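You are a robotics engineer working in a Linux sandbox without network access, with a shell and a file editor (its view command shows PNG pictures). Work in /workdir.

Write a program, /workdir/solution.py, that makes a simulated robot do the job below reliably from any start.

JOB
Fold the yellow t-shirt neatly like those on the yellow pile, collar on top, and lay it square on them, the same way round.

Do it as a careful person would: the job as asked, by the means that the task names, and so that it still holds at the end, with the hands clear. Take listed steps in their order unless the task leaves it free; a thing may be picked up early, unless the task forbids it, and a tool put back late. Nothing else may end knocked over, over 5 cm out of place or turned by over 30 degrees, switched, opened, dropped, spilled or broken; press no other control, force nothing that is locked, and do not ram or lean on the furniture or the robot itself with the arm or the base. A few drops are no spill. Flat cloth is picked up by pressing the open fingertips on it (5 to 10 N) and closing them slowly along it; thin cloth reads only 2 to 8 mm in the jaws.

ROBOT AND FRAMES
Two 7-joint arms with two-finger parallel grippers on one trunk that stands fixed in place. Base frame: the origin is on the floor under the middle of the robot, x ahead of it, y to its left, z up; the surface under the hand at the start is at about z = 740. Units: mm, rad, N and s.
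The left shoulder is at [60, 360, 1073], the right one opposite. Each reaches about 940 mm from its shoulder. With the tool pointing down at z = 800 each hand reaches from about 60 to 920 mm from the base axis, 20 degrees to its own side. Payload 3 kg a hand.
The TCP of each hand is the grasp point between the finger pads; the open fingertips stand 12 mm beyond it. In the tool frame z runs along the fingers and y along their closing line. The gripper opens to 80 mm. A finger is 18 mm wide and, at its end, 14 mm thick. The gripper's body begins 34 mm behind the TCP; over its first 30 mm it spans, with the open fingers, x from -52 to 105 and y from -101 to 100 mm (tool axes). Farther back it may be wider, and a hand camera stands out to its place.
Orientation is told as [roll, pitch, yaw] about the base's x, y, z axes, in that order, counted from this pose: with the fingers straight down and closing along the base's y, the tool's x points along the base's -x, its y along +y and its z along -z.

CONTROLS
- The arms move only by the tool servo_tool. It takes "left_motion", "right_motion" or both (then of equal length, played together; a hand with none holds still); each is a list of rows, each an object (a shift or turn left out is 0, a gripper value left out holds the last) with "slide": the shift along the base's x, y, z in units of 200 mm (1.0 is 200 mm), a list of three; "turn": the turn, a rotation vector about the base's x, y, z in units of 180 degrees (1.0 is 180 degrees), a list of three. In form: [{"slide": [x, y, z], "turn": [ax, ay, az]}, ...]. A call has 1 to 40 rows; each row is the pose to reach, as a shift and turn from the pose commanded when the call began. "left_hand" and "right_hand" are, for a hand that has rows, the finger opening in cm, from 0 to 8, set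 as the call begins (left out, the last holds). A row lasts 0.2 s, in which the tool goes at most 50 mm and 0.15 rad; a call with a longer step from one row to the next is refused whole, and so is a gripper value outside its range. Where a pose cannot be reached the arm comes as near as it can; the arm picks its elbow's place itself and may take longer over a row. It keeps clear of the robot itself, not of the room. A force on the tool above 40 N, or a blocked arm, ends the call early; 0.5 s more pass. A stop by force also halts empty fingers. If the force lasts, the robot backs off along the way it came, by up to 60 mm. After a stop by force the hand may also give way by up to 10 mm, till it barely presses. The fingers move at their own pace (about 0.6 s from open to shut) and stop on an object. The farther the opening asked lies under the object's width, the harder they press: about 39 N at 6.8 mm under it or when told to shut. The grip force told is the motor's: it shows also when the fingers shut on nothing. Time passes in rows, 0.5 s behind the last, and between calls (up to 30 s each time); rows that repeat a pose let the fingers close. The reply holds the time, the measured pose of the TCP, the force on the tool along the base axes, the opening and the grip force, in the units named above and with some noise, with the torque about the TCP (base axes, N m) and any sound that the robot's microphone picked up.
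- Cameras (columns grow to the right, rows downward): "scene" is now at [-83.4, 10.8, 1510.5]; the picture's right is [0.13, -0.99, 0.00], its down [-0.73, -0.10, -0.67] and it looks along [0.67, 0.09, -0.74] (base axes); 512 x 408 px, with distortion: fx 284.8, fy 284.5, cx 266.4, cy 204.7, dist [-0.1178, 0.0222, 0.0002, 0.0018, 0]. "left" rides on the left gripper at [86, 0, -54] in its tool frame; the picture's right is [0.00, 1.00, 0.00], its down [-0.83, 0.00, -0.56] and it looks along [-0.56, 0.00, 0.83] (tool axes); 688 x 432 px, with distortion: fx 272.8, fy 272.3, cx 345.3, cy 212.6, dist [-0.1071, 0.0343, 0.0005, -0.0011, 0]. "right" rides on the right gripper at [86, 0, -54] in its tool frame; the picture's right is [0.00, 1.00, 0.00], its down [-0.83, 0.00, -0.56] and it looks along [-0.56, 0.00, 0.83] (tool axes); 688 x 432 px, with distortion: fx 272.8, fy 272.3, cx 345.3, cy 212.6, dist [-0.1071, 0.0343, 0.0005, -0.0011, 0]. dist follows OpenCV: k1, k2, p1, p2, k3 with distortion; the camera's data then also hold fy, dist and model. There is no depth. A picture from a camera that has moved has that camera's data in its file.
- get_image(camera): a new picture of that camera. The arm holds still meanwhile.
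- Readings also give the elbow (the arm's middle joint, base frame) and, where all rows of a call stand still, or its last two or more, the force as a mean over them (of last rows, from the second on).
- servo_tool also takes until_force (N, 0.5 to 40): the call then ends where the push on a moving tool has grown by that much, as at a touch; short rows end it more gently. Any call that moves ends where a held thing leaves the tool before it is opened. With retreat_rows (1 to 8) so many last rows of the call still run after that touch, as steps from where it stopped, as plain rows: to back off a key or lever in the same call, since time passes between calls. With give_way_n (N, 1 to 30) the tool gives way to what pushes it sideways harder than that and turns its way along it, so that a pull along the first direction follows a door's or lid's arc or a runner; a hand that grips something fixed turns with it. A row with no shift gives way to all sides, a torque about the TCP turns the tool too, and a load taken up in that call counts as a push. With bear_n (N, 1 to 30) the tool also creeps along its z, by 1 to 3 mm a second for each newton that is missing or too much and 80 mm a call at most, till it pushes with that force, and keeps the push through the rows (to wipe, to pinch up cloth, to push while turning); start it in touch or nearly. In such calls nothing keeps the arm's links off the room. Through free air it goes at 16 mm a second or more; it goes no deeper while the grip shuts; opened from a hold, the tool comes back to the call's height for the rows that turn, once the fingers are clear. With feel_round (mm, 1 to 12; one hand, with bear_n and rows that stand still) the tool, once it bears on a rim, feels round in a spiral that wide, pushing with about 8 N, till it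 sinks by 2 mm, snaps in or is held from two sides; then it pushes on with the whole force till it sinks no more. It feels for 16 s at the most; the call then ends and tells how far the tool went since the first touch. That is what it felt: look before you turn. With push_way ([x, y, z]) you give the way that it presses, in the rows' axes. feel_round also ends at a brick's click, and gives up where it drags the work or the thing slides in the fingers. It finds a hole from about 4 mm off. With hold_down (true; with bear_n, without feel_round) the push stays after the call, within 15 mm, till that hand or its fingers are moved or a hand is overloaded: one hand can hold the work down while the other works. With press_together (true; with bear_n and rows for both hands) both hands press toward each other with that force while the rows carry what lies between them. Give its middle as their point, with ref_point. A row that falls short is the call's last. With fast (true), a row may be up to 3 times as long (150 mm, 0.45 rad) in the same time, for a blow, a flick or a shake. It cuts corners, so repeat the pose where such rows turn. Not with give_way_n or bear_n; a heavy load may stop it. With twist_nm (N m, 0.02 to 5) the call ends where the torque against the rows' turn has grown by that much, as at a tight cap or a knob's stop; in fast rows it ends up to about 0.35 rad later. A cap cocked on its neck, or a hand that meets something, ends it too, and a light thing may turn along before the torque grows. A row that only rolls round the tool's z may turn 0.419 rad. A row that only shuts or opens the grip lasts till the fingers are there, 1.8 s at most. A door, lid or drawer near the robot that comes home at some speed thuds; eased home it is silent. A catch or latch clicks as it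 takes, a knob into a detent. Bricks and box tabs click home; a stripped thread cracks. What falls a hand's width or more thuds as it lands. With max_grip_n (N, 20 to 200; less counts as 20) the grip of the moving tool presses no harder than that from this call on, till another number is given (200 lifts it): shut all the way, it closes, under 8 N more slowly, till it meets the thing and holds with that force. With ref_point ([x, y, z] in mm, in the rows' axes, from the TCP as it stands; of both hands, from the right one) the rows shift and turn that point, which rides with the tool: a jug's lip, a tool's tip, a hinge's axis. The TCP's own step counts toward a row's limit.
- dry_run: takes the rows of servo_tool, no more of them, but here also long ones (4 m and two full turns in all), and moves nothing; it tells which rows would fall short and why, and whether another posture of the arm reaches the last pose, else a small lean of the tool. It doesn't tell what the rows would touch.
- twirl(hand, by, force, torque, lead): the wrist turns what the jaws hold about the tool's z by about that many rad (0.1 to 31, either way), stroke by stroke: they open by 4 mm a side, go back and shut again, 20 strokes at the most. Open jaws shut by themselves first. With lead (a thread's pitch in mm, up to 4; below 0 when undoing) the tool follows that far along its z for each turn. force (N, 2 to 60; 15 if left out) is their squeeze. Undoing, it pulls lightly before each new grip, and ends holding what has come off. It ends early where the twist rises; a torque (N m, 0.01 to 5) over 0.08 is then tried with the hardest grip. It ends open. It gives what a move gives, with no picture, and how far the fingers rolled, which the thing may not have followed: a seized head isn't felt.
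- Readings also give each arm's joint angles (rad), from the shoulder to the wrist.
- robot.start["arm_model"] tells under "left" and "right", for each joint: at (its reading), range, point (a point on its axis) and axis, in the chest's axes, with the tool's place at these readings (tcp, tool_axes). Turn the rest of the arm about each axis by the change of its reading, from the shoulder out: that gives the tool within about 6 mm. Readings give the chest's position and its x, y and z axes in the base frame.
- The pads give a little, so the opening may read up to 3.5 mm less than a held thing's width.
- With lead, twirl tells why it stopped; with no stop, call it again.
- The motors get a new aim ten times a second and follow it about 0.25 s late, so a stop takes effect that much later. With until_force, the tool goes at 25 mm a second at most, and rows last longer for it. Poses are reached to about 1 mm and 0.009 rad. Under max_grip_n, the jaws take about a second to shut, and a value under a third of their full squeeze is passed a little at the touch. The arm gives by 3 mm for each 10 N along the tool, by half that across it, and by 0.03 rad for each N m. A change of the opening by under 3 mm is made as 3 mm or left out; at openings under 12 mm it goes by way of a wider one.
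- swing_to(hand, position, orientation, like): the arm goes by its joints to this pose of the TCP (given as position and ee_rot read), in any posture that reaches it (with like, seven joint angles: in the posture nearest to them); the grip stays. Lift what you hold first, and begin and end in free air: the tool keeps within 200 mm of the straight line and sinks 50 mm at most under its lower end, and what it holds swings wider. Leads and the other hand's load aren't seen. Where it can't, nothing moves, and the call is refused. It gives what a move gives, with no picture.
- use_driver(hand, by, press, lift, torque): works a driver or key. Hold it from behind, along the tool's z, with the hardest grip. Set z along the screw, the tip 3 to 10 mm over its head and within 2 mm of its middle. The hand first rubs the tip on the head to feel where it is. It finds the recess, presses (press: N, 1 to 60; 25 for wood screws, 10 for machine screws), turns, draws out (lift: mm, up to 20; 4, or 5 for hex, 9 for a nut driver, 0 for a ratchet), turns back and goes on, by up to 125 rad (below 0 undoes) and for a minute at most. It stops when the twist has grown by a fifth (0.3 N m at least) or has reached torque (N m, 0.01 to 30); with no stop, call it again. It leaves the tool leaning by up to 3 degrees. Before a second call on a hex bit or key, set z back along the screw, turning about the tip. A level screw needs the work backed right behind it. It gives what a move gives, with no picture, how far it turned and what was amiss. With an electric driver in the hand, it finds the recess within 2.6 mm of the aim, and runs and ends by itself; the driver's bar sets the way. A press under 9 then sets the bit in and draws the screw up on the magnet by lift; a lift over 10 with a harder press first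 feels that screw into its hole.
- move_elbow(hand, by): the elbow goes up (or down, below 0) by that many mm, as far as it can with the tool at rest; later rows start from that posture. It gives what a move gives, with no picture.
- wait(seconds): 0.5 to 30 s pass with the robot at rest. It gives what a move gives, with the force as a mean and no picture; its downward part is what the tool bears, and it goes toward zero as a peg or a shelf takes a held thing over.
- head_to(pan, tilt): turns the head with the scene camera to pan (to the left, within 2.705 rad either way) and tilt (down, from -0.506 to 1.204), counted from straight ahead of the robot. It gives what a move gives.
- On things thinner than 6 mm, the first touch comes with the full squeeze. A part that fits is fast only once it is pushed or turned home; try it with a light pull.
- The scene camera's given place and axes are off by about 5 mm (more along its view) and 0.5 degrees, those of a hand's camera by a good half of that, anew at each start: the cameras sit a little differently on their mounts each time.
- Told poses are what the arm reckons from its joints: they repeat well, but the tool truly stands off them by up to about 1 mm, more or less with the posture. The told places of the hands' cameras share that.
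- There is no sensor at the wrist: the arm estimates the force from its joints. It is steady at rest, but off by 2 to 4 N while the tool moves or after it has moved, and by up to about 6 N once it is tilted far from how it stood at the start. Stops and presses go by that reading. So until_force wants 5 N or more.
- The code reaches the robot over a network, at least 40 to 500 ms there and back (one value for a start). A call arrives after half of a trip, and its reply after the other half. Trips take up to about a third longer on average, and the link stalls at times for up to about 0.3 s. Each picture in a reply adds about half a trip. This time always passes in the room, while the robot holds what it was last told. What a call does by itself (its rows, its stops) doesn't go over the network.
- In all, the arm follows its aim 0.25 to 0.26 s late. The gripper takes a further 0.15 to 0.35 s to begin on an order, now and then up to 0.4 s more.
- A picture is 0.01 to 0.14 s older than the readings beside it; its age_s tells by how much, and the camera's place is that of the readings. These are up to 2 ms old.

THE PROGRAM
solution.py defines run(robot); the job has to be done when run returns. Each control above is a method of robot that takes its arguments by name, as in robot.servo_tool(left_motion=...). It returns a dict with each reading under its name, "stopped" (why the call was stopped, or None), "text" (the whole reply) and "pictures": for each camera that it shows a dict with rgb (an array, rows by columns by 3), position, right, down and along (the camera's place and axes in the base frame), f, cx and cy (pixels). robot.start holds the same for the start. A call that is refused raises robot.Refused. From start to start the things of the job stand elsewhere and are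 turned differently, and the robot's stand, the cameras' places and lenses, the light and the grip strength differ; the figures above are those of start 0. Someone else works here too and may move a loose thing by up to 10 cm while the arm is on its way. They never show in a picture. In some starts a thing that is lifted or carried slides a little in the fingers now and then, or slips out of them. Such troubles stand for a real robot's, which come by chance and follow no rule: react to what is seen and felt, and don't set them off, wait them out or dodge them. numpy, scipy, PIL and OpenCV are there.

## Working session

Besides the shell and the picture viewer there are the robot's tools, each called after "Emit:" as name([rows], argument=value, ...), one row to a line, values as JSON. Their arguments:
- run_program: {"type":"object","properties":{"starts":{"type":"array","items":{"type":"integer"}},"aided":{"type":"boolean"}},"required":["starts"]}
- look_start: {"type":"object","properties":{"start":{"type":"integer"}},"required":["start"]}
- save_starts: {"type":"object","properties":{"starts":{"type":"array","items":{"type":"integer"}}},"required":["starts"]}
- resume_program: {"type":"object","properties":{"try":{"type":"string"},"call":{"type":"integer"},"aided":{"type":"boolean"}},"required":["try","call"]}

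Start 0 reads:
time: 0.0
left_position: [562.5, 359.7, 1066.7]
left_ee_rot: [0.0, 0.0, 0.0]
left_wrist_force: [0.0, 0.0, 0.0]
left_ft_torque: [0.0, 0.0, 0.0]
left_finger_gap: 80.0
left_grasp_force: 0.0
left_joint angles: [0.026, -0.127, -0.026, 2.229, -0.003, 1.04, 0.003]
left_elbow: [102.0, 361.0, 1397.1]
right_position: [527.3, -103.3, 1096.6]
right_ee_rot: [0.0, 0.0, 0.0]
right_wrist_force: [0.0, 0.0, 0.0]
right_ft_torque: [0.0, 0.0, 0.0]
right_finger_gap: 80.0
right_grasp_force: 0.0
right_joint angles: [0.422, -0.061, 0.079, 2.075, 0.005, 1.129, 0.499]
right_elbow: [114.0, -327.9, 1393.0]
chest position: [0.0, 0.0, 1073.2]
chest axes: [[1.0, -0.0002, 0.0], [0.0002, 1.0, 0.0], [0.0, 0.0, 1.0]]
head pan, tilt: [0.134, 0.834]
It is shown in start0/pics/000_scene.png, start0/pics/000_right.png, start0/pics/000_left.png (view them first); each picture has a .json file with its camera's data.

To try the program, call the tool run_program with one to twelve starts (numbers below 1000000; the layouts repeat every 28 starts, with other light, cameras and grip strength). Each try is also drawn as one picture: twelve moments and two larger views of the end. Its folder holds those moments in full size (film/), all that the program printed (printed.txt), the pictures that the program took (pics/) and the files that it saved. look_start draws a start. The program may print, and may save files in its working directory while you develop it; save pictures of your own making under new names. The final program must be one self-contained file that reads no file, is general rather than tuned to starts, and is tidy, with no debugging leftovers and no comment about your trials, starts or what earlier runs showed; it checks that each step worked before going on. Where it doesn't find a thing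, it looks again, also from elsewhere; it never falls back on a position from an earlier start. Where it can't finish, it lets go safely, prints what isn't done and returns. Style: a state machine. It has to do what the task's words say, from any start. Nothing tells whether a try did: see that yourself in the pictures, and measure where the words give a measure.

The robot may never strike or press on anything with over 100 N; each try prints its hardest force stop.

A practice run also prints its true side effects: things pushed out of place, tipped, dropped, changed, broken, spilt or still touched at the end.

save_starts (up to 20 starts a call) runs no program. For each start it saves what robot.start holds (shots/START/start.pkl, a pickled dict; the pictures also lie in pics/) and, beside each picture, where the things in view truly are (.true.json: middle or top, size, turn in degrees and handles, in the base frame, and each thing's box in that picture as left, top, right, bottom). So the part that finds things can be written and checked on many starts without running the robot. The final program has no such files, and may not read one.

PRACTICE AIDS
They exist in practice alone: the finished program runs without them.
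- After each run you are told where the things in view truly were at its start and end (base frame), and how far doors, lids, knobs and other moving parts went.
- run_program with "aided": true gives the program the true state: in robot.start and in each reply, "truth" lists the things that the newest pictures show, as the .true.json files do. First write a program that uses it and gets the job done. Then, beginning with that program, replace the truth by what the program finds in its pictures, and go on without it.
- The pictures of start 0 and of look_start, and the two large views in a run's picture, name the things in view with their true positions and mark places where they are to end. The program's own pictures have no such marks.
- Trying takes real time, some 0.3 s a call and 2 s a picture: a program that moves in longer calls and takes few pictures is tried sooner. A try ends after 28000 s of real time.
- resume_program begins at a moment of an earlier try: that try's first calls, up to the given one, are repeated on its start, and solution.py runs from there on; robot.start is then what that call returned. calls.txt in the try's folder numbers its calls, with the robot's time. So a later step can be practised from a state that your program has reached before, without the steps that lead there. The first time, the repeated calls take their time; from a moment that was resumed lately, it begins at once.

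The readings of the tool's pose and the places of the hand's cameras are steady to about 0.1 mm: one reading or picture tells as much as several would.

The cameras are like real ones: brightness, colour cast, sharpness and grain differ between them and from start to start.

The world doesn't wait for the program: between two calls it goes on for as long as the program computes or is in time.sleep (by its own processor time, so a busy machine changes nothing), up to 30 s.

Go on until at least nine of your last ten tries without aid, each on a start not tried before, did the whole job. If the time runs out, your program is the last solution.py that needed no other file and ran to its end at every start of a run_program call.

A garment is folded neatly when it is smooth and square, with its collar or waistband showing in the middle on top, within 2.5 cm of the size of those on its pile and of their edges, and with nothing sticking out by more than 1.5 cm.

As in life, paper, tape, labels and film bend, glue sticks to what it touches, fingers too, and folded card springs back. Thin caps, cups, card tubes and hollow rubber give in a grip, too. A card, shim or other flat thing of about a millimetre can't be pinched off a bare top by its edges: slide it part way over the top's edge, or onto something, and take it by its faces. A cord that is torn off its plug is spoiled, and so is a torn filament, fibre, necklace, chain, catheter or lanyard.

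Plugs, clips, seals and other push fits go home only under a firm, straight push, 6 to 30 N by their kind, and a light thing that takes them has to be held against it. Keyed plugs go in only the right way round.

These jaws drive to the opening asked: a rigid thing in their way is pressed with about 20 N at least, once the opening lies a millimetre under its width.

```bash
cd /workdir; ls -laR . | head -50; nproc; free -g; python3 -c "import sys,cv2,scipy,numpy; print(sys.version,cv2.__version__,scipy.__version__,numpy.__version__)"; pip list 2>/dev/null | head -80
```

```text
.:
total 16
drwxr-xr-x  4 agent agent 4096 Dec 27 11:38 .
drwxr-xr-x 22 root  root  4096 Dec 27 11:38 ..
drwxr-xr-x  2 agent agent 4096 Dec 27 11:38 pics
drwxr-xr-x  3 agent agent 4096 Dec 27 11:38 start0

./pics:
total 8
drwxr-xr-x 2 agent agent 4096 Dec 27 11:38 .
drwxr-xr-x 4 agent agent 4096 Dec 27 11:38 ..

./start0:
total 12
drwxr-xr-x 3 agent agent 4096 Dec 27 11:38 .
drwxr-xr-x 4 agent agent 4096 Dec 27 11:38 ..
drwxr-xr-x 2 agent agent 4096 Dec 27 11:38 pics

./start0/pics:
total 976
drwxr-xr-x 2 agent agent   4096 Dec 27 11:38 .
drwxr-xr-x 3 agent agent   4096 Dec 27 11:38 ..
-rw-r--r-- 1 agent agent    271 Jan  1  1970 000_left.json
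-rw-r--r-- 1 agent agent 398979 Jan  1  1970 000_left.png
-rw-r--r-- 1 agent agent    272 Jan  1  1970 000_right.json
-rw-r--r-- 1 agent agent 330408 Jan  1  1970 000_right.png
-rw-r--r-- 1 agent agent    272 Jan  1  1970 000_scene.json
-rw-r--r-- 1 agent agent 241866 Jan  1  1970 000_scene.png
2
               total        used        free      shared  buff/cache   available
Mem:               3           0           3           0           0           3
Swap:              0           0           0
3.13.15 (main, Aug  5 2026, 12:25:43) [GCC 15.3.0] 4.12.0 1.16.1 2.3.5
```

View /workdir/start0/pics/000_scene.png

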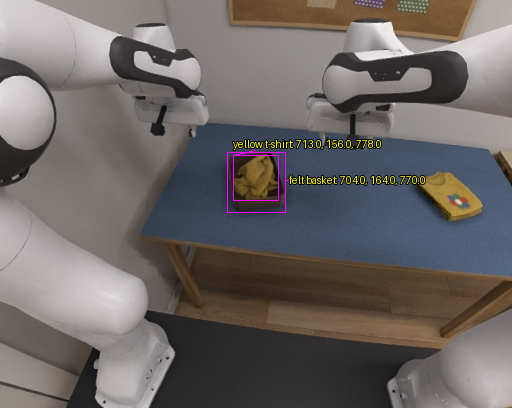

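View /workdir/start0/pics/000_right.png

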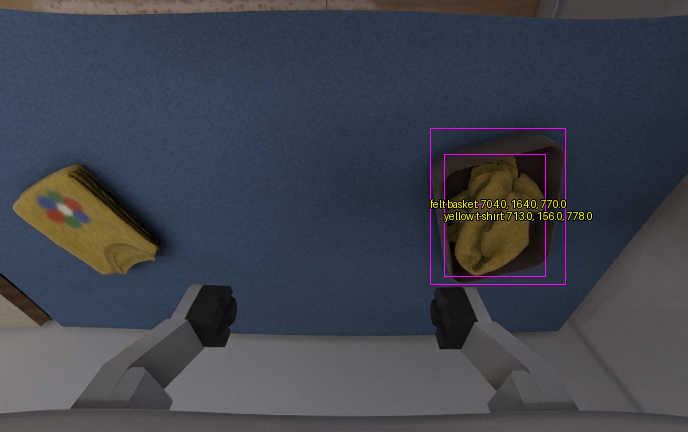

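View /workdir/start0/pics/000_left.png

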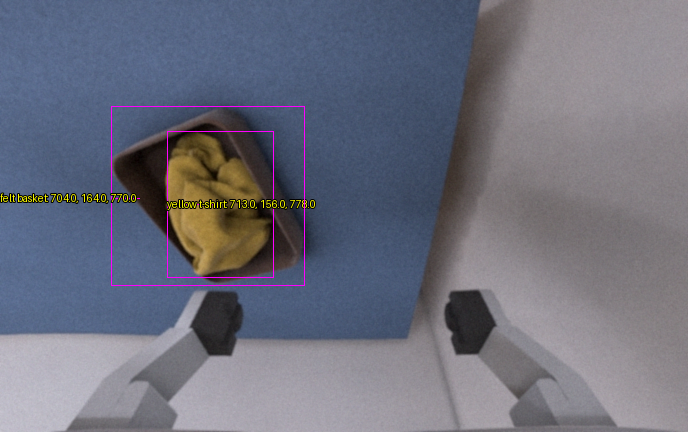

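Emit:
save_starts(starts=[0,1,2,3,4,5,6,7,8,9,10,11,12,13])

```text
shots/0: start.pkl, pics/000_scene.true.json, pics/000_right.true.json, pics/000_left.true.json
shots/1: start.pkl, pics/000_scene.true.json, pics/000_right.true.json, pics/000_left.true.json
shots/2: start.pkl, pics/000_scene.true.json, pics/000_right.true.json, pics/000_left.true.json
shots/3: start.pkl, pics/000_scene.true.json, pics/000_right.true.json, pics/000_left.true.json
shots/4: start.pkl, pics/000_scene.true.json, pics/000_right.true.json, pics/000_left.true.json
shots/5: start.pkl, pics/000_scene.true.json, pics/000_right.true.json, pics/000_left.true.json
shots/6: start.pkl, pics/000_scene.true.json, pics/000_right.true.json, pics/000_left.true.json
shots/7: start.pkl, pics/000_scene.true.json, pics/000_right.true.json, pics/000_left.true.json
shots/8: start.pkl, pics/000_scene.true.json, pics/000_right.true.json, pics/000_left.true.json
shots/9: start.pkl, pics/000_scene.true.json, pics/000_right.true.json, pics/000_left.true.json
shots/10: start.pkl, pics/000_scene.true.json, pics/000_right.true.json, pics/000_left.true.json
shots/11: start.pkl, pics/000_scene.true.json, pics/000_right.true.json, pics/000_left.true.json
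shots/12: start.pkl, pics/000_scene.true.json, pics/000_right.true.json, pics/000_left.true.json
shots/13: start.pkl, pics/000_scene.true.json, pics/000_right.true.json, pics/000_left.true.json
```

```bash
cd /workdir; cat start0/pics/*.json; python3 -c "
import importlib,pkgutil
print([m.name for m in pkgutil.iter_modules() if 'site-packages' in str(m.module_finder)])"; which gcc g++ cc clang
```

```text
{"position": [476.3, 359.1, 1120.4], "right": [0.0005, 1.0, -0.0006], "down": [0.8262, -0.0, 0.5633], "along": [0.5633, -0.0008, -0.8262], "f": 272.8, "cx": 345.3, "cy": 212.6, "fy": 272.3, "dist": [-0.1071, 0.0343, 0.0005, -0.0011, 0], "model": "radial", "age_s": 0.015}{"position": [440.1, -102.7, 1151.6], "right": [0.0001, 1.0, -0.0004], "down": [0.8258, 0.0002, 0.564], "along": [0.564, -0.0004, -0.8258], "f": 272.8, "cx": 345.3, "cy": 212.6, "fy": 272.3, "dist": [-0.1071, 0.0343, 0.0005, -0.0011, 0], "model": "radial", "age_s": 0.021}{"position": [-83.4, 10.8, 1510.5], "right": [0.133, -0.9911, 0.0], "down": [-0.7342, -0.0985, -0.6718], "along": [0.6658, 0.0894, -0.7408], "f": 284.8, "cx": 266.4, "cy": 204.7, "fy": 284.5, "dist": [-0.1178, 0.0222, 0.0002, 0.0018, 0], "model": "radial", "age_s": 0.039}['OpenGL', 'PIL', 'absl', 'etils', 'fsspec', 'glfw', 'importlib_resources', 'mujoco', 'numpy', 'scipy', 'typing_extensions', 'zipp']which: no gcc in (/usr/local/sbin:/usr/local/bin:/usr/sbin:/usr/bin:/sbin:/bin)
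which: no g++ in (/usr/local/sbin:/usr/local/bin:/usr/sbin:/usr/bin:/sbin:/bin)
which: no cc in (/usr/local/sbin:/usr/local/bin:/usr/sbin:/usr/bin:/sbin:/bin)
which: no clang in (/usr/local/sbin:/usr/local/bin:/usr/sbin:/usr/bin:/sbin:/bin)
```

Emit:
save_starts(starts=[14,15,16,17,18,19,20,21,22,23,24,25,26,27])

```text
shots/14: start.pkl, pics/000_scene.true.json, pics/000_right.true.json, pics/000_left.true.json
shots/15: start.pkl, pics/000_scene.true.json, pics/000_right.true.json, pics/000_left.true.json
shots/16: start.pkl, pics/000_scene.true.json, pics/000_right.true.json, pics/000_left.true.json
shots/17: start.pkl, pics/000_scene.true.json, pics/000_right.true.json, pics/000_left.true.json
shots/18: start.pkl, pics/000_scene.true.json, pics/000_right.true.json, pics/000_left.true.json
shots/19: start.pkl, pics/000_scene.true.json, pics/000_right.true.json, pics/000_left.true.json
shots/20: start.pkl, pics/000_scene.true.json, pics/000_right.true.json, pics/000_left.true.json
shots/21: start.pkl, pics/000_scene.true.json, pics/000_right.true.json, pics/000_left.true.json
shots/22: start.pkl, pics/000_scene.true.json, pics/000_right.true.json, pics/000_left.true.json
shots/23: start.pkl, pics/000_scene.true.json, pics/000_right.true.json, pics/000_left.true.json
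shots/24: start.pkl, pics/000_scene.true.json, pics/000_right.true.json, pics/000_left.true.json
shots/25: start.pkl, pics/000_scene.true.json, pics/000_right.true.json, pics/000_left.true.json
shots/26: start.pkl, pics/000_scene.true.json, pics/000_right.true.json, pics/000_left.true.json
shots/27: start.pkl, pics/000_scene.true.json, pics/000_right.true.json, pics/000_left.true.json
```

```bash
cd /workdir; cat shots/0/pics/*.true.json; python3 -c "
import pickle,pprint
d=pickle.load(open('shots/0/start.pkl','rb'))
for k,v in d.items():
    if k=='pictures':
        for c,p in v.items(): print(c,{a:(b if a!='rgb' else b.shape) for a,b in p.items()})
    else: print(k,v)
import mujoco; print(mujoco.__version__)
"
```

```text
{"time_s": 0.0, "things": [{"name": "yellow t-shirt", "centre": [713.0, 156.0, 778.0], "corners": [[821.0, 176.0, 771.0], [669.0, 244.0, 762.0], [593.0, 137.0, 747.0], [714.0, 74.0, 757.0]], "top_z": 847.0, "own_corners": [[699.0, 122.0, 746.0], [691.0, 181.0, 746.0], [659.0, 232.0, 746.0], [766.0, 128.0, 746.0]], "lies_open": 0.19, "neck": [710.0, 201.0, 792.0], "box": [167, 131, 273, 277]}, {"name": "felt basket", "centre": [704.0, 164.0, 770.0], "size": [190.0, 260.0, 60.0], "yaw": -72.0, "tilt": 0, "foot_top_z": [740.0, 800.0], "box": [111, 106, 304, 285]}]}{"time_s": 0.0, "things": [{"name": "yellow t-shirt", "centre": [713.0, 156.0, 778.0], "corners": [[821.0, 176.0, 771.0], [669.0, 244.0, 762.0], [593.0, 137.0, 747.0], [714.0, 74.0, 757.0]], "top_z": 847.0, "own_corners": [[699.0, 122.0, 746.0], [691.0, 181.0, 746.0], [659.0, 232.0, 746.0], [766.0, 128.0, 746.0]], "lies_open": 0.19, "neck": [710.0, 201.0, 792.0], "box": [444, 154, 545, 276]}, {"name": "felt basket", "centre": [704.0, 164.0, 770.0], "size": [190.0, 260.0, 60.0], "yaw": -72.0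, "tilt": 0, "foot_top_z": [740.0, 800.0], "box": [430, 128, 565, 284]}]}{"time_s": 0.0, "things": [{"name": "yellow t-shirt", "centre": [713.0, 156.0, 778.0], "corners": [[821.0, 176.0, 771.0], [669.0, 244.0, 762.0], [593.0, 137.0, 747.0], [714.0, 74.0, 757.0]], "top_z": 847.0, "own_corners": [[699.0, 122.0, 746.0], [691.0, 181.0, 746.0], [659.0, 232.0, 746.0], [766.0, 128.0, 746.0]], "lies_open": 0.19, "neck": [710.0, 201.0, 792.0], "box": [233, 155, 278, 200]}, {"name": "felt basket", "centre": [704.0, 164.0, 770.0], "size": [190.0, 260.0, 60.0], "yaw": -72.0, "tilt": 0, "foot_top_z": [740.0, 800.0], "box": [227, 152, 285, 212]}]}stopped None
text time: 0.0
left_position: [562.5, 359.7, 1066.7]
left_ee_rot: [0.0, 0.0, 0.0]
left_wrist_force: [0.0, 0.0, 0.0]
left_ft_torque: [0.0, 0.0, 0.0]
left_finger_gap: 80.0
left_grasp_force: 0.0
left_joint angles: [0.026, -0.127, -0.026, 2.229, -0.003, 1.04, 0.003]
left_elbow: [102.0, 361.0, 1397.1]
right_position: [527.3, -103.3, 1096.6]
right_ee_rot: [0.0, 0.0, 0.0]
right_wrist_force: [0.0, 0.0, 0.0]
right_ft_torque: [0.0, 0.0, 0.0]
right_finger_gap: 80.0
right_grasp_force: 0.0
right_joint angles: [0.422, -0.061, 0.079, 2.075, 0.005, 1.129, 0.499]
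right_elbow: [114.0, -327.9, 1393.0]
chest position: [0.0, 0.0, 1073.2]
chest axes: [[1.0, -0.0002, 0.0], [0.0002, 1.0, 0.0], [0.0, 0.0, 1.0]]
head pan, tilt: [0.134, 0.834]
time 0.0
left_position [562.5, 359.7, 1066.7]
left_ee_rot [0.0, 0.0, 0.0]
left_wrist_force [0.0, 0.0, 0.0]
left_ft_torque [0.0, 0.0, 0.0]
left_finger_gap 80.0
left_grasp_force 0.0
left_joint angles [0.026, -0.127, -0.026, 2.229, -0.003, 1.04, 0.003]
left_elbow [102.0, 361.0, 1397.1]
right_position [527.3, -103.3, 1096.6]
right_ee_rot [0.0, 0.0, 0.0]
right_wrist_force [0.0, 0.0, 0.0]
right_ft_torque [0.0, 0.0, 0.0]
right_finger_gap 80.0
right_grasp_force 0.0
right_joint angles [0.422, -0.061, 0.079, 2.075, 0.005, 1.129, 0.499]
right_elbow [114.0, -327.9, 1393.0]
chest position [0.0, 0.0, 1073.2]
chest axes [[1.0, -0.0002, 0.0], [0.0002, 1.0, 0.0], [0.0, 0.0, 1.0]]
head pan, tilt [0.134, 0.834]
scene {'position': array([ -83.4,   10.8, 1510.5]), 'right': array([ 0.133 , -0.9911,  0.    ]), 'down': array([-0.7342, -0.0985, -0.6718]), 'along': array([ 0.6658,  0.0894, -0.7408]), 'f': 284.8, 'cx': 266.4, 'cy': 204.7, 'fy': 284.5, 'dist': array([-0.1178,  0.0222,  0.0002,  0.0018,  0.    ]), 'model': 'radial', 'age_s': 0.039, 'rgb': (408, 512, 3)}
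right {'position': array([ 440.1, -102.7, 1151.6]), 'right': array([ 1.e-04,  1.e+00, -4.e-04]), 'down': array([8.258e-01, 2.000e-04, 5.640e-01]), 'along': array([ 5.640e-01, -4.000e-04, -8.258e-01]), 'f': 272.8, 'cx': 345.3, 'cy': 212.6, 'fy': 272.3, 'dist': array([-0.1071,  0.0343,  0.0005, -0.0011,  0.    ]), 'model': 'radial', 'age_s': 0.021, 'rgb': (432, 688, 3)}
left {'position': array([ 476.3,  359.1, 1120.4]), 'right': array([ 5.e-04,  1.e+00, -6.e-04]), 'down': array([ 0.8262, -0.    ,  0.5633]), 'along': array([ 5.633e-01, -8.000e-04, -8.262e-01]), 'f': 272.8, 'cx': 345.3, 'cy': 212.6, 'fy': 272.3, 'dist': array([-0.1071,  0.0343,  0.0005, -0.0011,  0.    ]), 'model': 'radial', 'age_s': 0.015, 'rgb': (432, 688, 3)}
arm_model {'left': {'at': [0.02705, -0.12741, -0.02583, 2.22896, -0.00367, 1.04039, 0.00297], 'range': [[-2.86234, 2.86234], [-1.72788, 1.72788], [-2.86234, 2.86234], [0.10472, 3.03687], [-2.86234, 2.86234], [-0.57596, 3.12414], [-3.64774, 2.07694]], 'point': [[60.0, 360.0, 0.0], [60.0, 360.0, 0.0], [19.8, 361.1, 313.4], [101.7, 361.0, 323.9], [474.6, 360.1, 200.7], [474.6, 360.1, 200.7], [562.6, 359.8, 93.7]], 'axis': [[0.0, 0.0, -1.0], [0.027, 0.9996, 0.0], [0.1271, -0.0034, -0.9919], [0.0014, 1.0, -0.0033], [-0.8624, 0.0029, 0.5062], [0.0033, 1.0, -0.0001], [0.0003, 0.0001, 1.0]], 'slides': [False, False, False, False, False, False, False], 'tcp': [562.5, 359.8, -6.3], 'tool_axes': [[-1.0, 0.0003, 0.0003], [0.0003, 1.0, -0.0001], [-0.0003, -0.0001, -1.0]]}, 'right': {'at': [0.42185, -0.06178, 0.07906, 2.0745, 0.00524, 1.12853, 0.49847], 'range': [[-2.86234, 2.86234], [-1.72788, 1.72788], [-2.86234, 2.86234], [0.10472, 3.03687], [-2.86234, 2.86234], [-0.57596, 3.12414], [-3.64774, 2.07694]], 'point': [[60.0, -360.0, 0.0], [60.0, -360.0, 0.0], [42.2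, -368.0, 315.4], [114.4, -328.4, 320.5], [450.1, -145.2, 230.7], [450.1, -145.2, 230.7], [527.4, -103.1, 123.7]], 'axis': [[0.0, 0.0, 1.0], [-0.4094, 0.9123, 0.0], [-0.0563, -0.0253, 0.9981], [-0.4801, 0.8772, -0.0049], [0.7938, 0.4321, -0.4279], [-0.4781, 0.8783, -0.0001], [0.0001, 0.0, -1.0]], 'slides': [False, False, False, False, False, False, False], 'tcp': [527.4, -103.2, 23.7], 'tool_axes': [[-1.0, -0.0001, -0.0001], [-0.0001, 1.0, 0.0], [0.0001, 0.0, -1.0]]}}
3.10.0
```

```bash
cd /workdir; mkdir -p v; python3 -c "
import pickle,json,numpy as np,cv2
for part in range(2):
  ims=[]
  for s in range(part*14,part*14+14):
    d=pickle.load(open(f'shots/{s}/start.pkl','rb'))
    im=d['scene']['rgb'][:,:,::-1].copy()
    cv2.putText(im,str(s),(5,25),0,1,(0,0,255),2)
    ims.append(im)
    t=json.load(open(f'shots/{s}/pics/000_scene.true.json'))
    print(s,d['scene']['rgb'].shape,d['left']['rgb'].shape,d['left_position'],d['right_position'],[(x['name'],x['centre'],x.get('size'),x.get('yaw'),x.get('lies_open'),x.get('foot_top_z')) for x in t['things']])
  ims=[cv2.resize(i,(512,408)) for i in ims]
  while len(ims)<16: ims.append(ims[0]*0)
  cv2.imwrite(f'v/all{part}.png',np.vstack([np.hstack(ims[i*4:i*4+4]) for i in range(4)]))
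"
```

```text
Traceback (most recent call last):
  File "<string>", line 7, in <module>
    im=d['scene']['rgb'][:,:,::-1].copy()
       ~^^^^^^^^^
KeyError: 'scene'
```

View /workdir/v/all0.png

```text
The path /workdir/v/all0.png does not exist. Please provide a valid path.
```

View /workdir/v/all1.png

```text
The path /workdir/v/all1.png does not exist. Please provide a valid path.
```

```bash
cd /workdir; mkdir -p v; python3 -c "
import pickle,json,numpy as np,cv2
for part in range(2):
  ims=[]
  for s in range(part*14,part*14+14):
    d=pickle.load(open(f'shots/{s}/start.pkl','rb'))
    P=d['pictures']
    im=P['scene']['rgb'][:,:,::-1].copy()
    cv2.putText(im,str(s),(5,25),0,1,(0,0,255),2)
    ims.append(im)
    t=json.load(open(f'shots/{s}/pics/000_scene.true.json'))
    print(s,P['scene']['rgb'].shape,P['scene']['f'],P['scene']['position'],P['left']['rgb'].shape,P['left']['f'],d['left_position'],d['right_position'],d['chest position'],[(x['name'],x['centre'],x.get('size'),x.get('yaw'),x.get('lies_open'),x.get('foot_top_z')) for x in t['things']])
  ims=[cv2.resize(i,(512,408)) for i in ims]
  while len(ims)<16: ims.append(ims[0]*0)
  cv2.imwrite(f'v/all{part}.png',np.vstack([np.hstack(ims[i*4:i*4+4]) for i in range(4)]))
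"
```

```text
0 (408, 512, 3) 284.8 [ -83.4   10.8 1510.5] (432, 688, 3) 272.8 [562.5, 359.7, 1066.7] [527.3, -103.3, 1096.6] [0.0, 0.0, 1073.2] [('yellow t-shirt', [713.0, 156.0, 778.0], None, None, 0.19, None), ('felt basket', [704.0, 164.0, 770.0], [190.0, 260.0, 60.0], -72.0, None, [740.0, 800.0])]
1 (408, 512, 3) 280.3 [ -83.8   20.3 1512.8] (432, 688, 3) 272.8 [395.6, 425.3, 1012.8] [484.6, 3.4, 1113.2] [0.0, -0.1, 1073.1] [('yellow t-shirt', [600.0, 200.0, 778.0], None, None, 0.18, None), ('felt basket', [592.0, 209.0, 770.0], [190.0, 260.0, 60.0], -77.0, None, [740.0, 800.0])]
2 (408, 512, 3) 261.1 [ -79.9   19.5 1515.5] (432, 688, 3) 272.8 [517.2, 377.8, 1072.8] [563.7, -135.6, 1022.7] [0.0, 0.0, 1073.0] [('yellow t-shirt', [698.0, 123.0, 778.0], None, None, 0.19, None), ('felt basket', [690.0, 132.0, 770.0], [190.0, 260.0, 60.0], -76.0, None, [740.0, 800.0])]
3 (408, 512, 3) 238.6 [ -80.6   12.3 1515.3] (432, 688, 3) 272.8 [531.9, 329.8, 1022.0] [667.3, -164.3, 1013.7] [-0.1, 0.0, 1073.0] [('yellow t-shirt', [664.0, 99.0, 778.0], None, None, 0.19, None), ('felt basket', [656.0, 108.0, 770.0], [190.0, 260.0, 60.0], -81.0, None, [740.0, 800.0])]
4 (408, 512, 3) 319.4 [ -82.4   21.  1515.3] (432, 688, 3) 272.8 [499.4, 356.6, 1078.0] [552.7, -122.5, 1091.1] [0.0, 0.2, 1073.0] [('yellow t-shirt', [704.0, 139.0, 778.0], None, None, 0.19, None), ('felt basket', [699.0, 150.0, 770.0], [190.0, 260.0, 60.0], -96.0, None, [740.0, 800.0])]
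5 (408, 512, 3) 289.5 [ -74.7    8.1 1526.4] (432, 688, 3) 272.8 [474.1, 314.9, 1095.1] [534.7, -103.8, 1072.8] [-0.1, 0.0, 1072.9] [('yellow t-shirt', [698.0, 141.0, 778.0], None, None, 0.18, None), ('felt basket', [687.0, 146.0, 770.0], [190.0, 260.0, 60.0], -59.0, None, [740.0, 800.0])]
6 (408, 512, 3) 264.6 [ -89.9   29.1 1507.8] (432, 688, 3) 272.8 [439.8, 433.3, 1039.9] [650.4, -34.7, 1098.0] [-0.1, 0.1, 1072.9] [('yellow t-shirt', [657.0, 184.0, 778.0], None, None, 0.18, None), ('felt basket', [652.0, 195.0, 770.0], [190.0, 260.0, 60.0], -97.0, None, [740.0, 800.0])]
7 (408, 512, 3) 264.9 [ -85.8   17.7 1508.7] (432, 688, 3) 272.8 [525.1, 398.0, 1073.3] [674.6, -140.8, 1108.9] [0.0, 0.0, 1073.2] [('yellow t-shirt', [571.0, 102.0, 778.0], None, None, 0.19, None), ('felt basket', [564.0, 113.0, 770.0], [190.0, 260.0, 60.0], -91.0, None, [740.0, 800.0])]
8 (408, 512, 3) 273.0 [ -90.9   34.  1509.4] (432, 688, 3) 272.8 [388.0, 450.5, 1027.2] [655.9, -23.9, 1010.2] [0.1, -0.1, 1073.1] [('yellow t-shirt', [556.0, 245.0, 778.0], None, None, 0.19, None), ('felt basket', [555.0, 257.0, 770.0], [190.0, 260.0, 60.0], -116.0, None, [740.0, 800.0])]
9 (408, 512, 3) 268.2 [ -79.7   11.8 1516.8] (432, 688, 3) 272.8 [410.1, 328.7, 1091.9] [477.8, -80.1, 1015.1] [-0.0, -0.1, 1073.1] [('yellow t-shirt', [719.0, 179.0, 778.0], None, None, 0.19, None), ('felt basket', [715.0, 191.0, 770.0], [190.0, 260.0, 60.0], -106.0, None, [740.0, 800.0])]
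10 (408, 512, 3) 318.1 [ -86.9   29.1 1512.1] (432, 688, 3) 272.8 [441.7, 499.6, 1019.6] [483.0, 35.9, 1009.3] [-0.0, 0.0, 1073.0] [('yellow t-shirt', [558.0, 246.0, 778.0], None, None, 0.19, None), ('felt basket', [557.0, 258.0, 770.0], [190.0, 260.0, 60.0], -115.0, None, [740.0, 800.0])]
11 (408, 512, 3) 284.3 [ -78.6    8.7 1518.1] (432, 688, 3) 272.8 [596.9, 364.1, 1058.0] [678.1, -155.3, 1082.6] [0.0, 0.0, 1072.9] [('yellow t-shirt', [700.0, 119.0, 778.0], None, None, 0.19, None), ('felt basket', [698.0, 131.0, 770.0], [190.0, 260.0, 60.0], -113.0, None, [740.0, 800.0])]
12 (408, 512, 3) 312.2 [ -89.    34.2 1512.1] (432, 688, 3) 272.8 [344.4, 533.6, 1039.1] [587.0, 21.7, 1051.3] [-0.0, -0.0, 1073.1] [('yellow t-shirt', [548.0, 305.0, 778.0], None, None, 0.19, None), ('felt basket', [539.0, 313.0, 770.0], [190.0, 260.0, 60.0], -77.0, None, [740.0, 800.0])]
13 (408, 512, 3) 259.6 [ -86.6   11.3 1506. ] (432, 688, 3) 272.8 [562.5, 356.0, 1075.1] [406.4, -58.5, 1091.3] [0.1, 0.2, 1073.0] [('yellow t-shirt', [499.0, 96.0, 778.0], None, None, 0.18, None), ('felt basket', [498.0, 108.0, 770.0], [190.0, 260.0, 60.0], -119.0, None, [740.0, 800.0])]
14 (408, 512, 3) 296.0 [ -80.2   12.3 1516.1] (432, 688, 3) 272.8 [449.3, 259.4, 1019.9] [609.2, -142.4, 1021.2] [-0.0, 0.0, 1073.1] [('yellow t-shirt', [689.0, 100.0, 778.0], None, None, 0.19, None), ('felt basket', [685.0, 111.0, 770.0], [190.0, 260.0, 60.0], -104.0, None, [740.0, 800.0])]
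15 (408, 512, 3) 269.4 [ -83.7   25.3 1515.2] (432, 688, 3) 272.8 [417.1, 409.7, 1055.1] [484.1, -34.1, 1116.7] [-0.2, -0.1, 1072.9] [('yellow t-shirt', [664.0, 236.0, 778.0], None, None, 0.19, None), ('felt basket', [657.0, 246.0, 770.0], [190.0, 260.0, 60.0], -87.0, None, [740.0, 800.0])]
16 (408, 512, 3) 269.0 [ -79.7   32.5 1528. ] (432, 688, 3) 272.8 [456.9, 305.0, 1057.7] [623.2, -117.7, 1095.5] [0.1, 0.2, 1072.9] [('yellow t-shirt', [704.0, 103.0, 778.0], None, None, 0.18, None), ('felt basket', [696.0, 112.0, 770.0], [190.0, 260.0, 60.0], -81.0, None, [740.0, 800.0])]
17 (408, 512, 3) 290.7 [ -83.9   22.5 1513.5] (432, 688, 3) 272.8 [495.6, 462.1, 1077.5] [484.5, 0.5, 1027.1] [0.1, -0.1, 1073.0] [('yellow t-shirt', [616.0, 210.0, 778.0], None, None, 0.18, None), ('felt basket', [612.0, 221.0, 770.0], [190.0, 260.0, 60.0], -101.0, None, [740.0, 800.0])]
18 (408, 512, 3) 247.8 [ -81.2   17.3 1515.8] (432, 688, 3) 272.8 [435.7, 421.1, 1102.6] [484.6, -28.9, 1062.2] [-0.2, -0.0, 1072.8] [('yellow t-shirt', [696.0, 236.0, 778.0], None, None, 0.19, None)]
19 (408, 512, 3) 306.1 [ -78.9    6.7 1517.2] (432, 688, 3) 272.8 [515.2, 308.6, 1093.9] [524.8, -103.2, 1072.3] [0.2, -0.2, 1073.2] [('yellow t-shirt', [700.0, 103.0, 778.0], None, None, 0.18, None), ('felt basket', [693.0, 113.0, 770.0], [190.0, 260.0, 60.0], -83.0, None, [740.0, 800.0])]
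20 (408, 512, 3) 293.0 [ -83.2   12.8 1511.1] (432, 688, 3) 272.8 [394.6, 368.8, 1055.1] [530.4, -118.0, 1057.1] [0.1, 0.1, 1073.0] [('yellow t-shirt', [585.0, 163.0, 778.0], None, None, 0.18, None), ('felt basket', [583.0, 175.0, 770.0], [190.0, 260.0, 60.0], -116.0, None, [740.0, 800.0])]
21 (408, 512, 3) 287.1 [ -80.7    8.7 1514.5] (432, 688, 3) 272.8 [440.4, 285.1, 1028.3] [610.8, -147.3, 1086.3] [-0.1, -0.0, 1073.0] [('yellow t-shirt', [643.0, 171.0, 778.0], None, None, 0.19, None), ('felt basket', [635.0, 180.0, 770.0], [190.0, 260.0, 60.0], -76.0, None, [740.0, 800.0])]
22 (408, 512, 3) 237.9 [ -94.3   28.5 1502.1] (432, 688, 3) 272.8 [398.6, 333.3, 1084.2] [633.5, -103.6, 1106.4] [0.1, -0.1, 1073.1] [('yellow t-shirt', [513.0, 163.0, 778.0], None, None, 0.18, None), ('felt basket', [508.0, 174.0, 770.0], [190.0, 260.0, 60.0], -93.0, None, [740.0, 800.0])]
23 (408, 512, 3) 240.2 [ -83.9    5.7 1508.9] (432, 688, 3) 272.8 [481.4, 323.7, 1016.0] [484.3, -29.0, 1100.0] [0.1, 0.2, 1073.0] [('yellow t-shirt', [559.0, 126.0, 778.0], None, None, 0.18, None), ('felt basket', [556.0, 137.0, 770.0], [190.0, 260.0, 60.0], -105.0, None, [740.0, 800.0])]
24 (408, 512, 3) 250.4 [ -88.8   38.3 1515.5] (432, 688, 3) 272.8 [547.7, 427.3, 1072.2] [543.4, -32.6, 1018.9] [-0.1, 0.1, 1073.0] [('yellow t-shirt', [594.0, 236.0, 778.0], None, None, 0.18, None), ('felt basket', [584.0, 243.0, 770.0], [190.0, 260.0, 60.0], -67.0, None, [740.0, 800.0])]
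25 (408, 512, 3) 252.3 [ -82.    14.8 1513.6] (432, 688, 3) 272.8 [566.9, 404.1, 1043.8] [480.0, -72.8, 1021.5] [0.0, 0.1, 1073.2] [('yellow t-shirt', [609.0, 146.0, 778.0], None, None, 0.19, None), ('felt basket', [602.0, 156.0, 770.0], [190.0, 260.0, 60.0], -87.0, None, [740.0, 800.0])]
26 (408, 512, 3) 244.6 [ -79.9   14.7 1517.3] (432, 688, 3) 272.8 [544.9, 424.9, 1029.5] [626.3, -149.0, 1008.2] [-0.2, 0.0, 1073.0] [('yellow t-shirt', [687.0, 131.0, 778.0], None, None, 0.19, None), ('felt basket', [677.0, 138.0, 770.0], [190.0, 260.0, 60.0], -65.0, None, [740.0, 800.0])]
27 (408, 512, 3) 290.0 [ -83.4   22.8 1514.6] (432, 688, 3) 272.8 [478.2, 397.5, 1020.5] [482.6, -50.1, 1116.1] [-0.1, -0.2, 1073.0] [('yellow t-shirt', [630.0, 227.0, 778.0], None, None, 0.19, None), ('felt basket', [624.0, 238.0, 770.0], [190.0, 260.0, 60.0], -97.0, None, [740.0, 800.0])]
```

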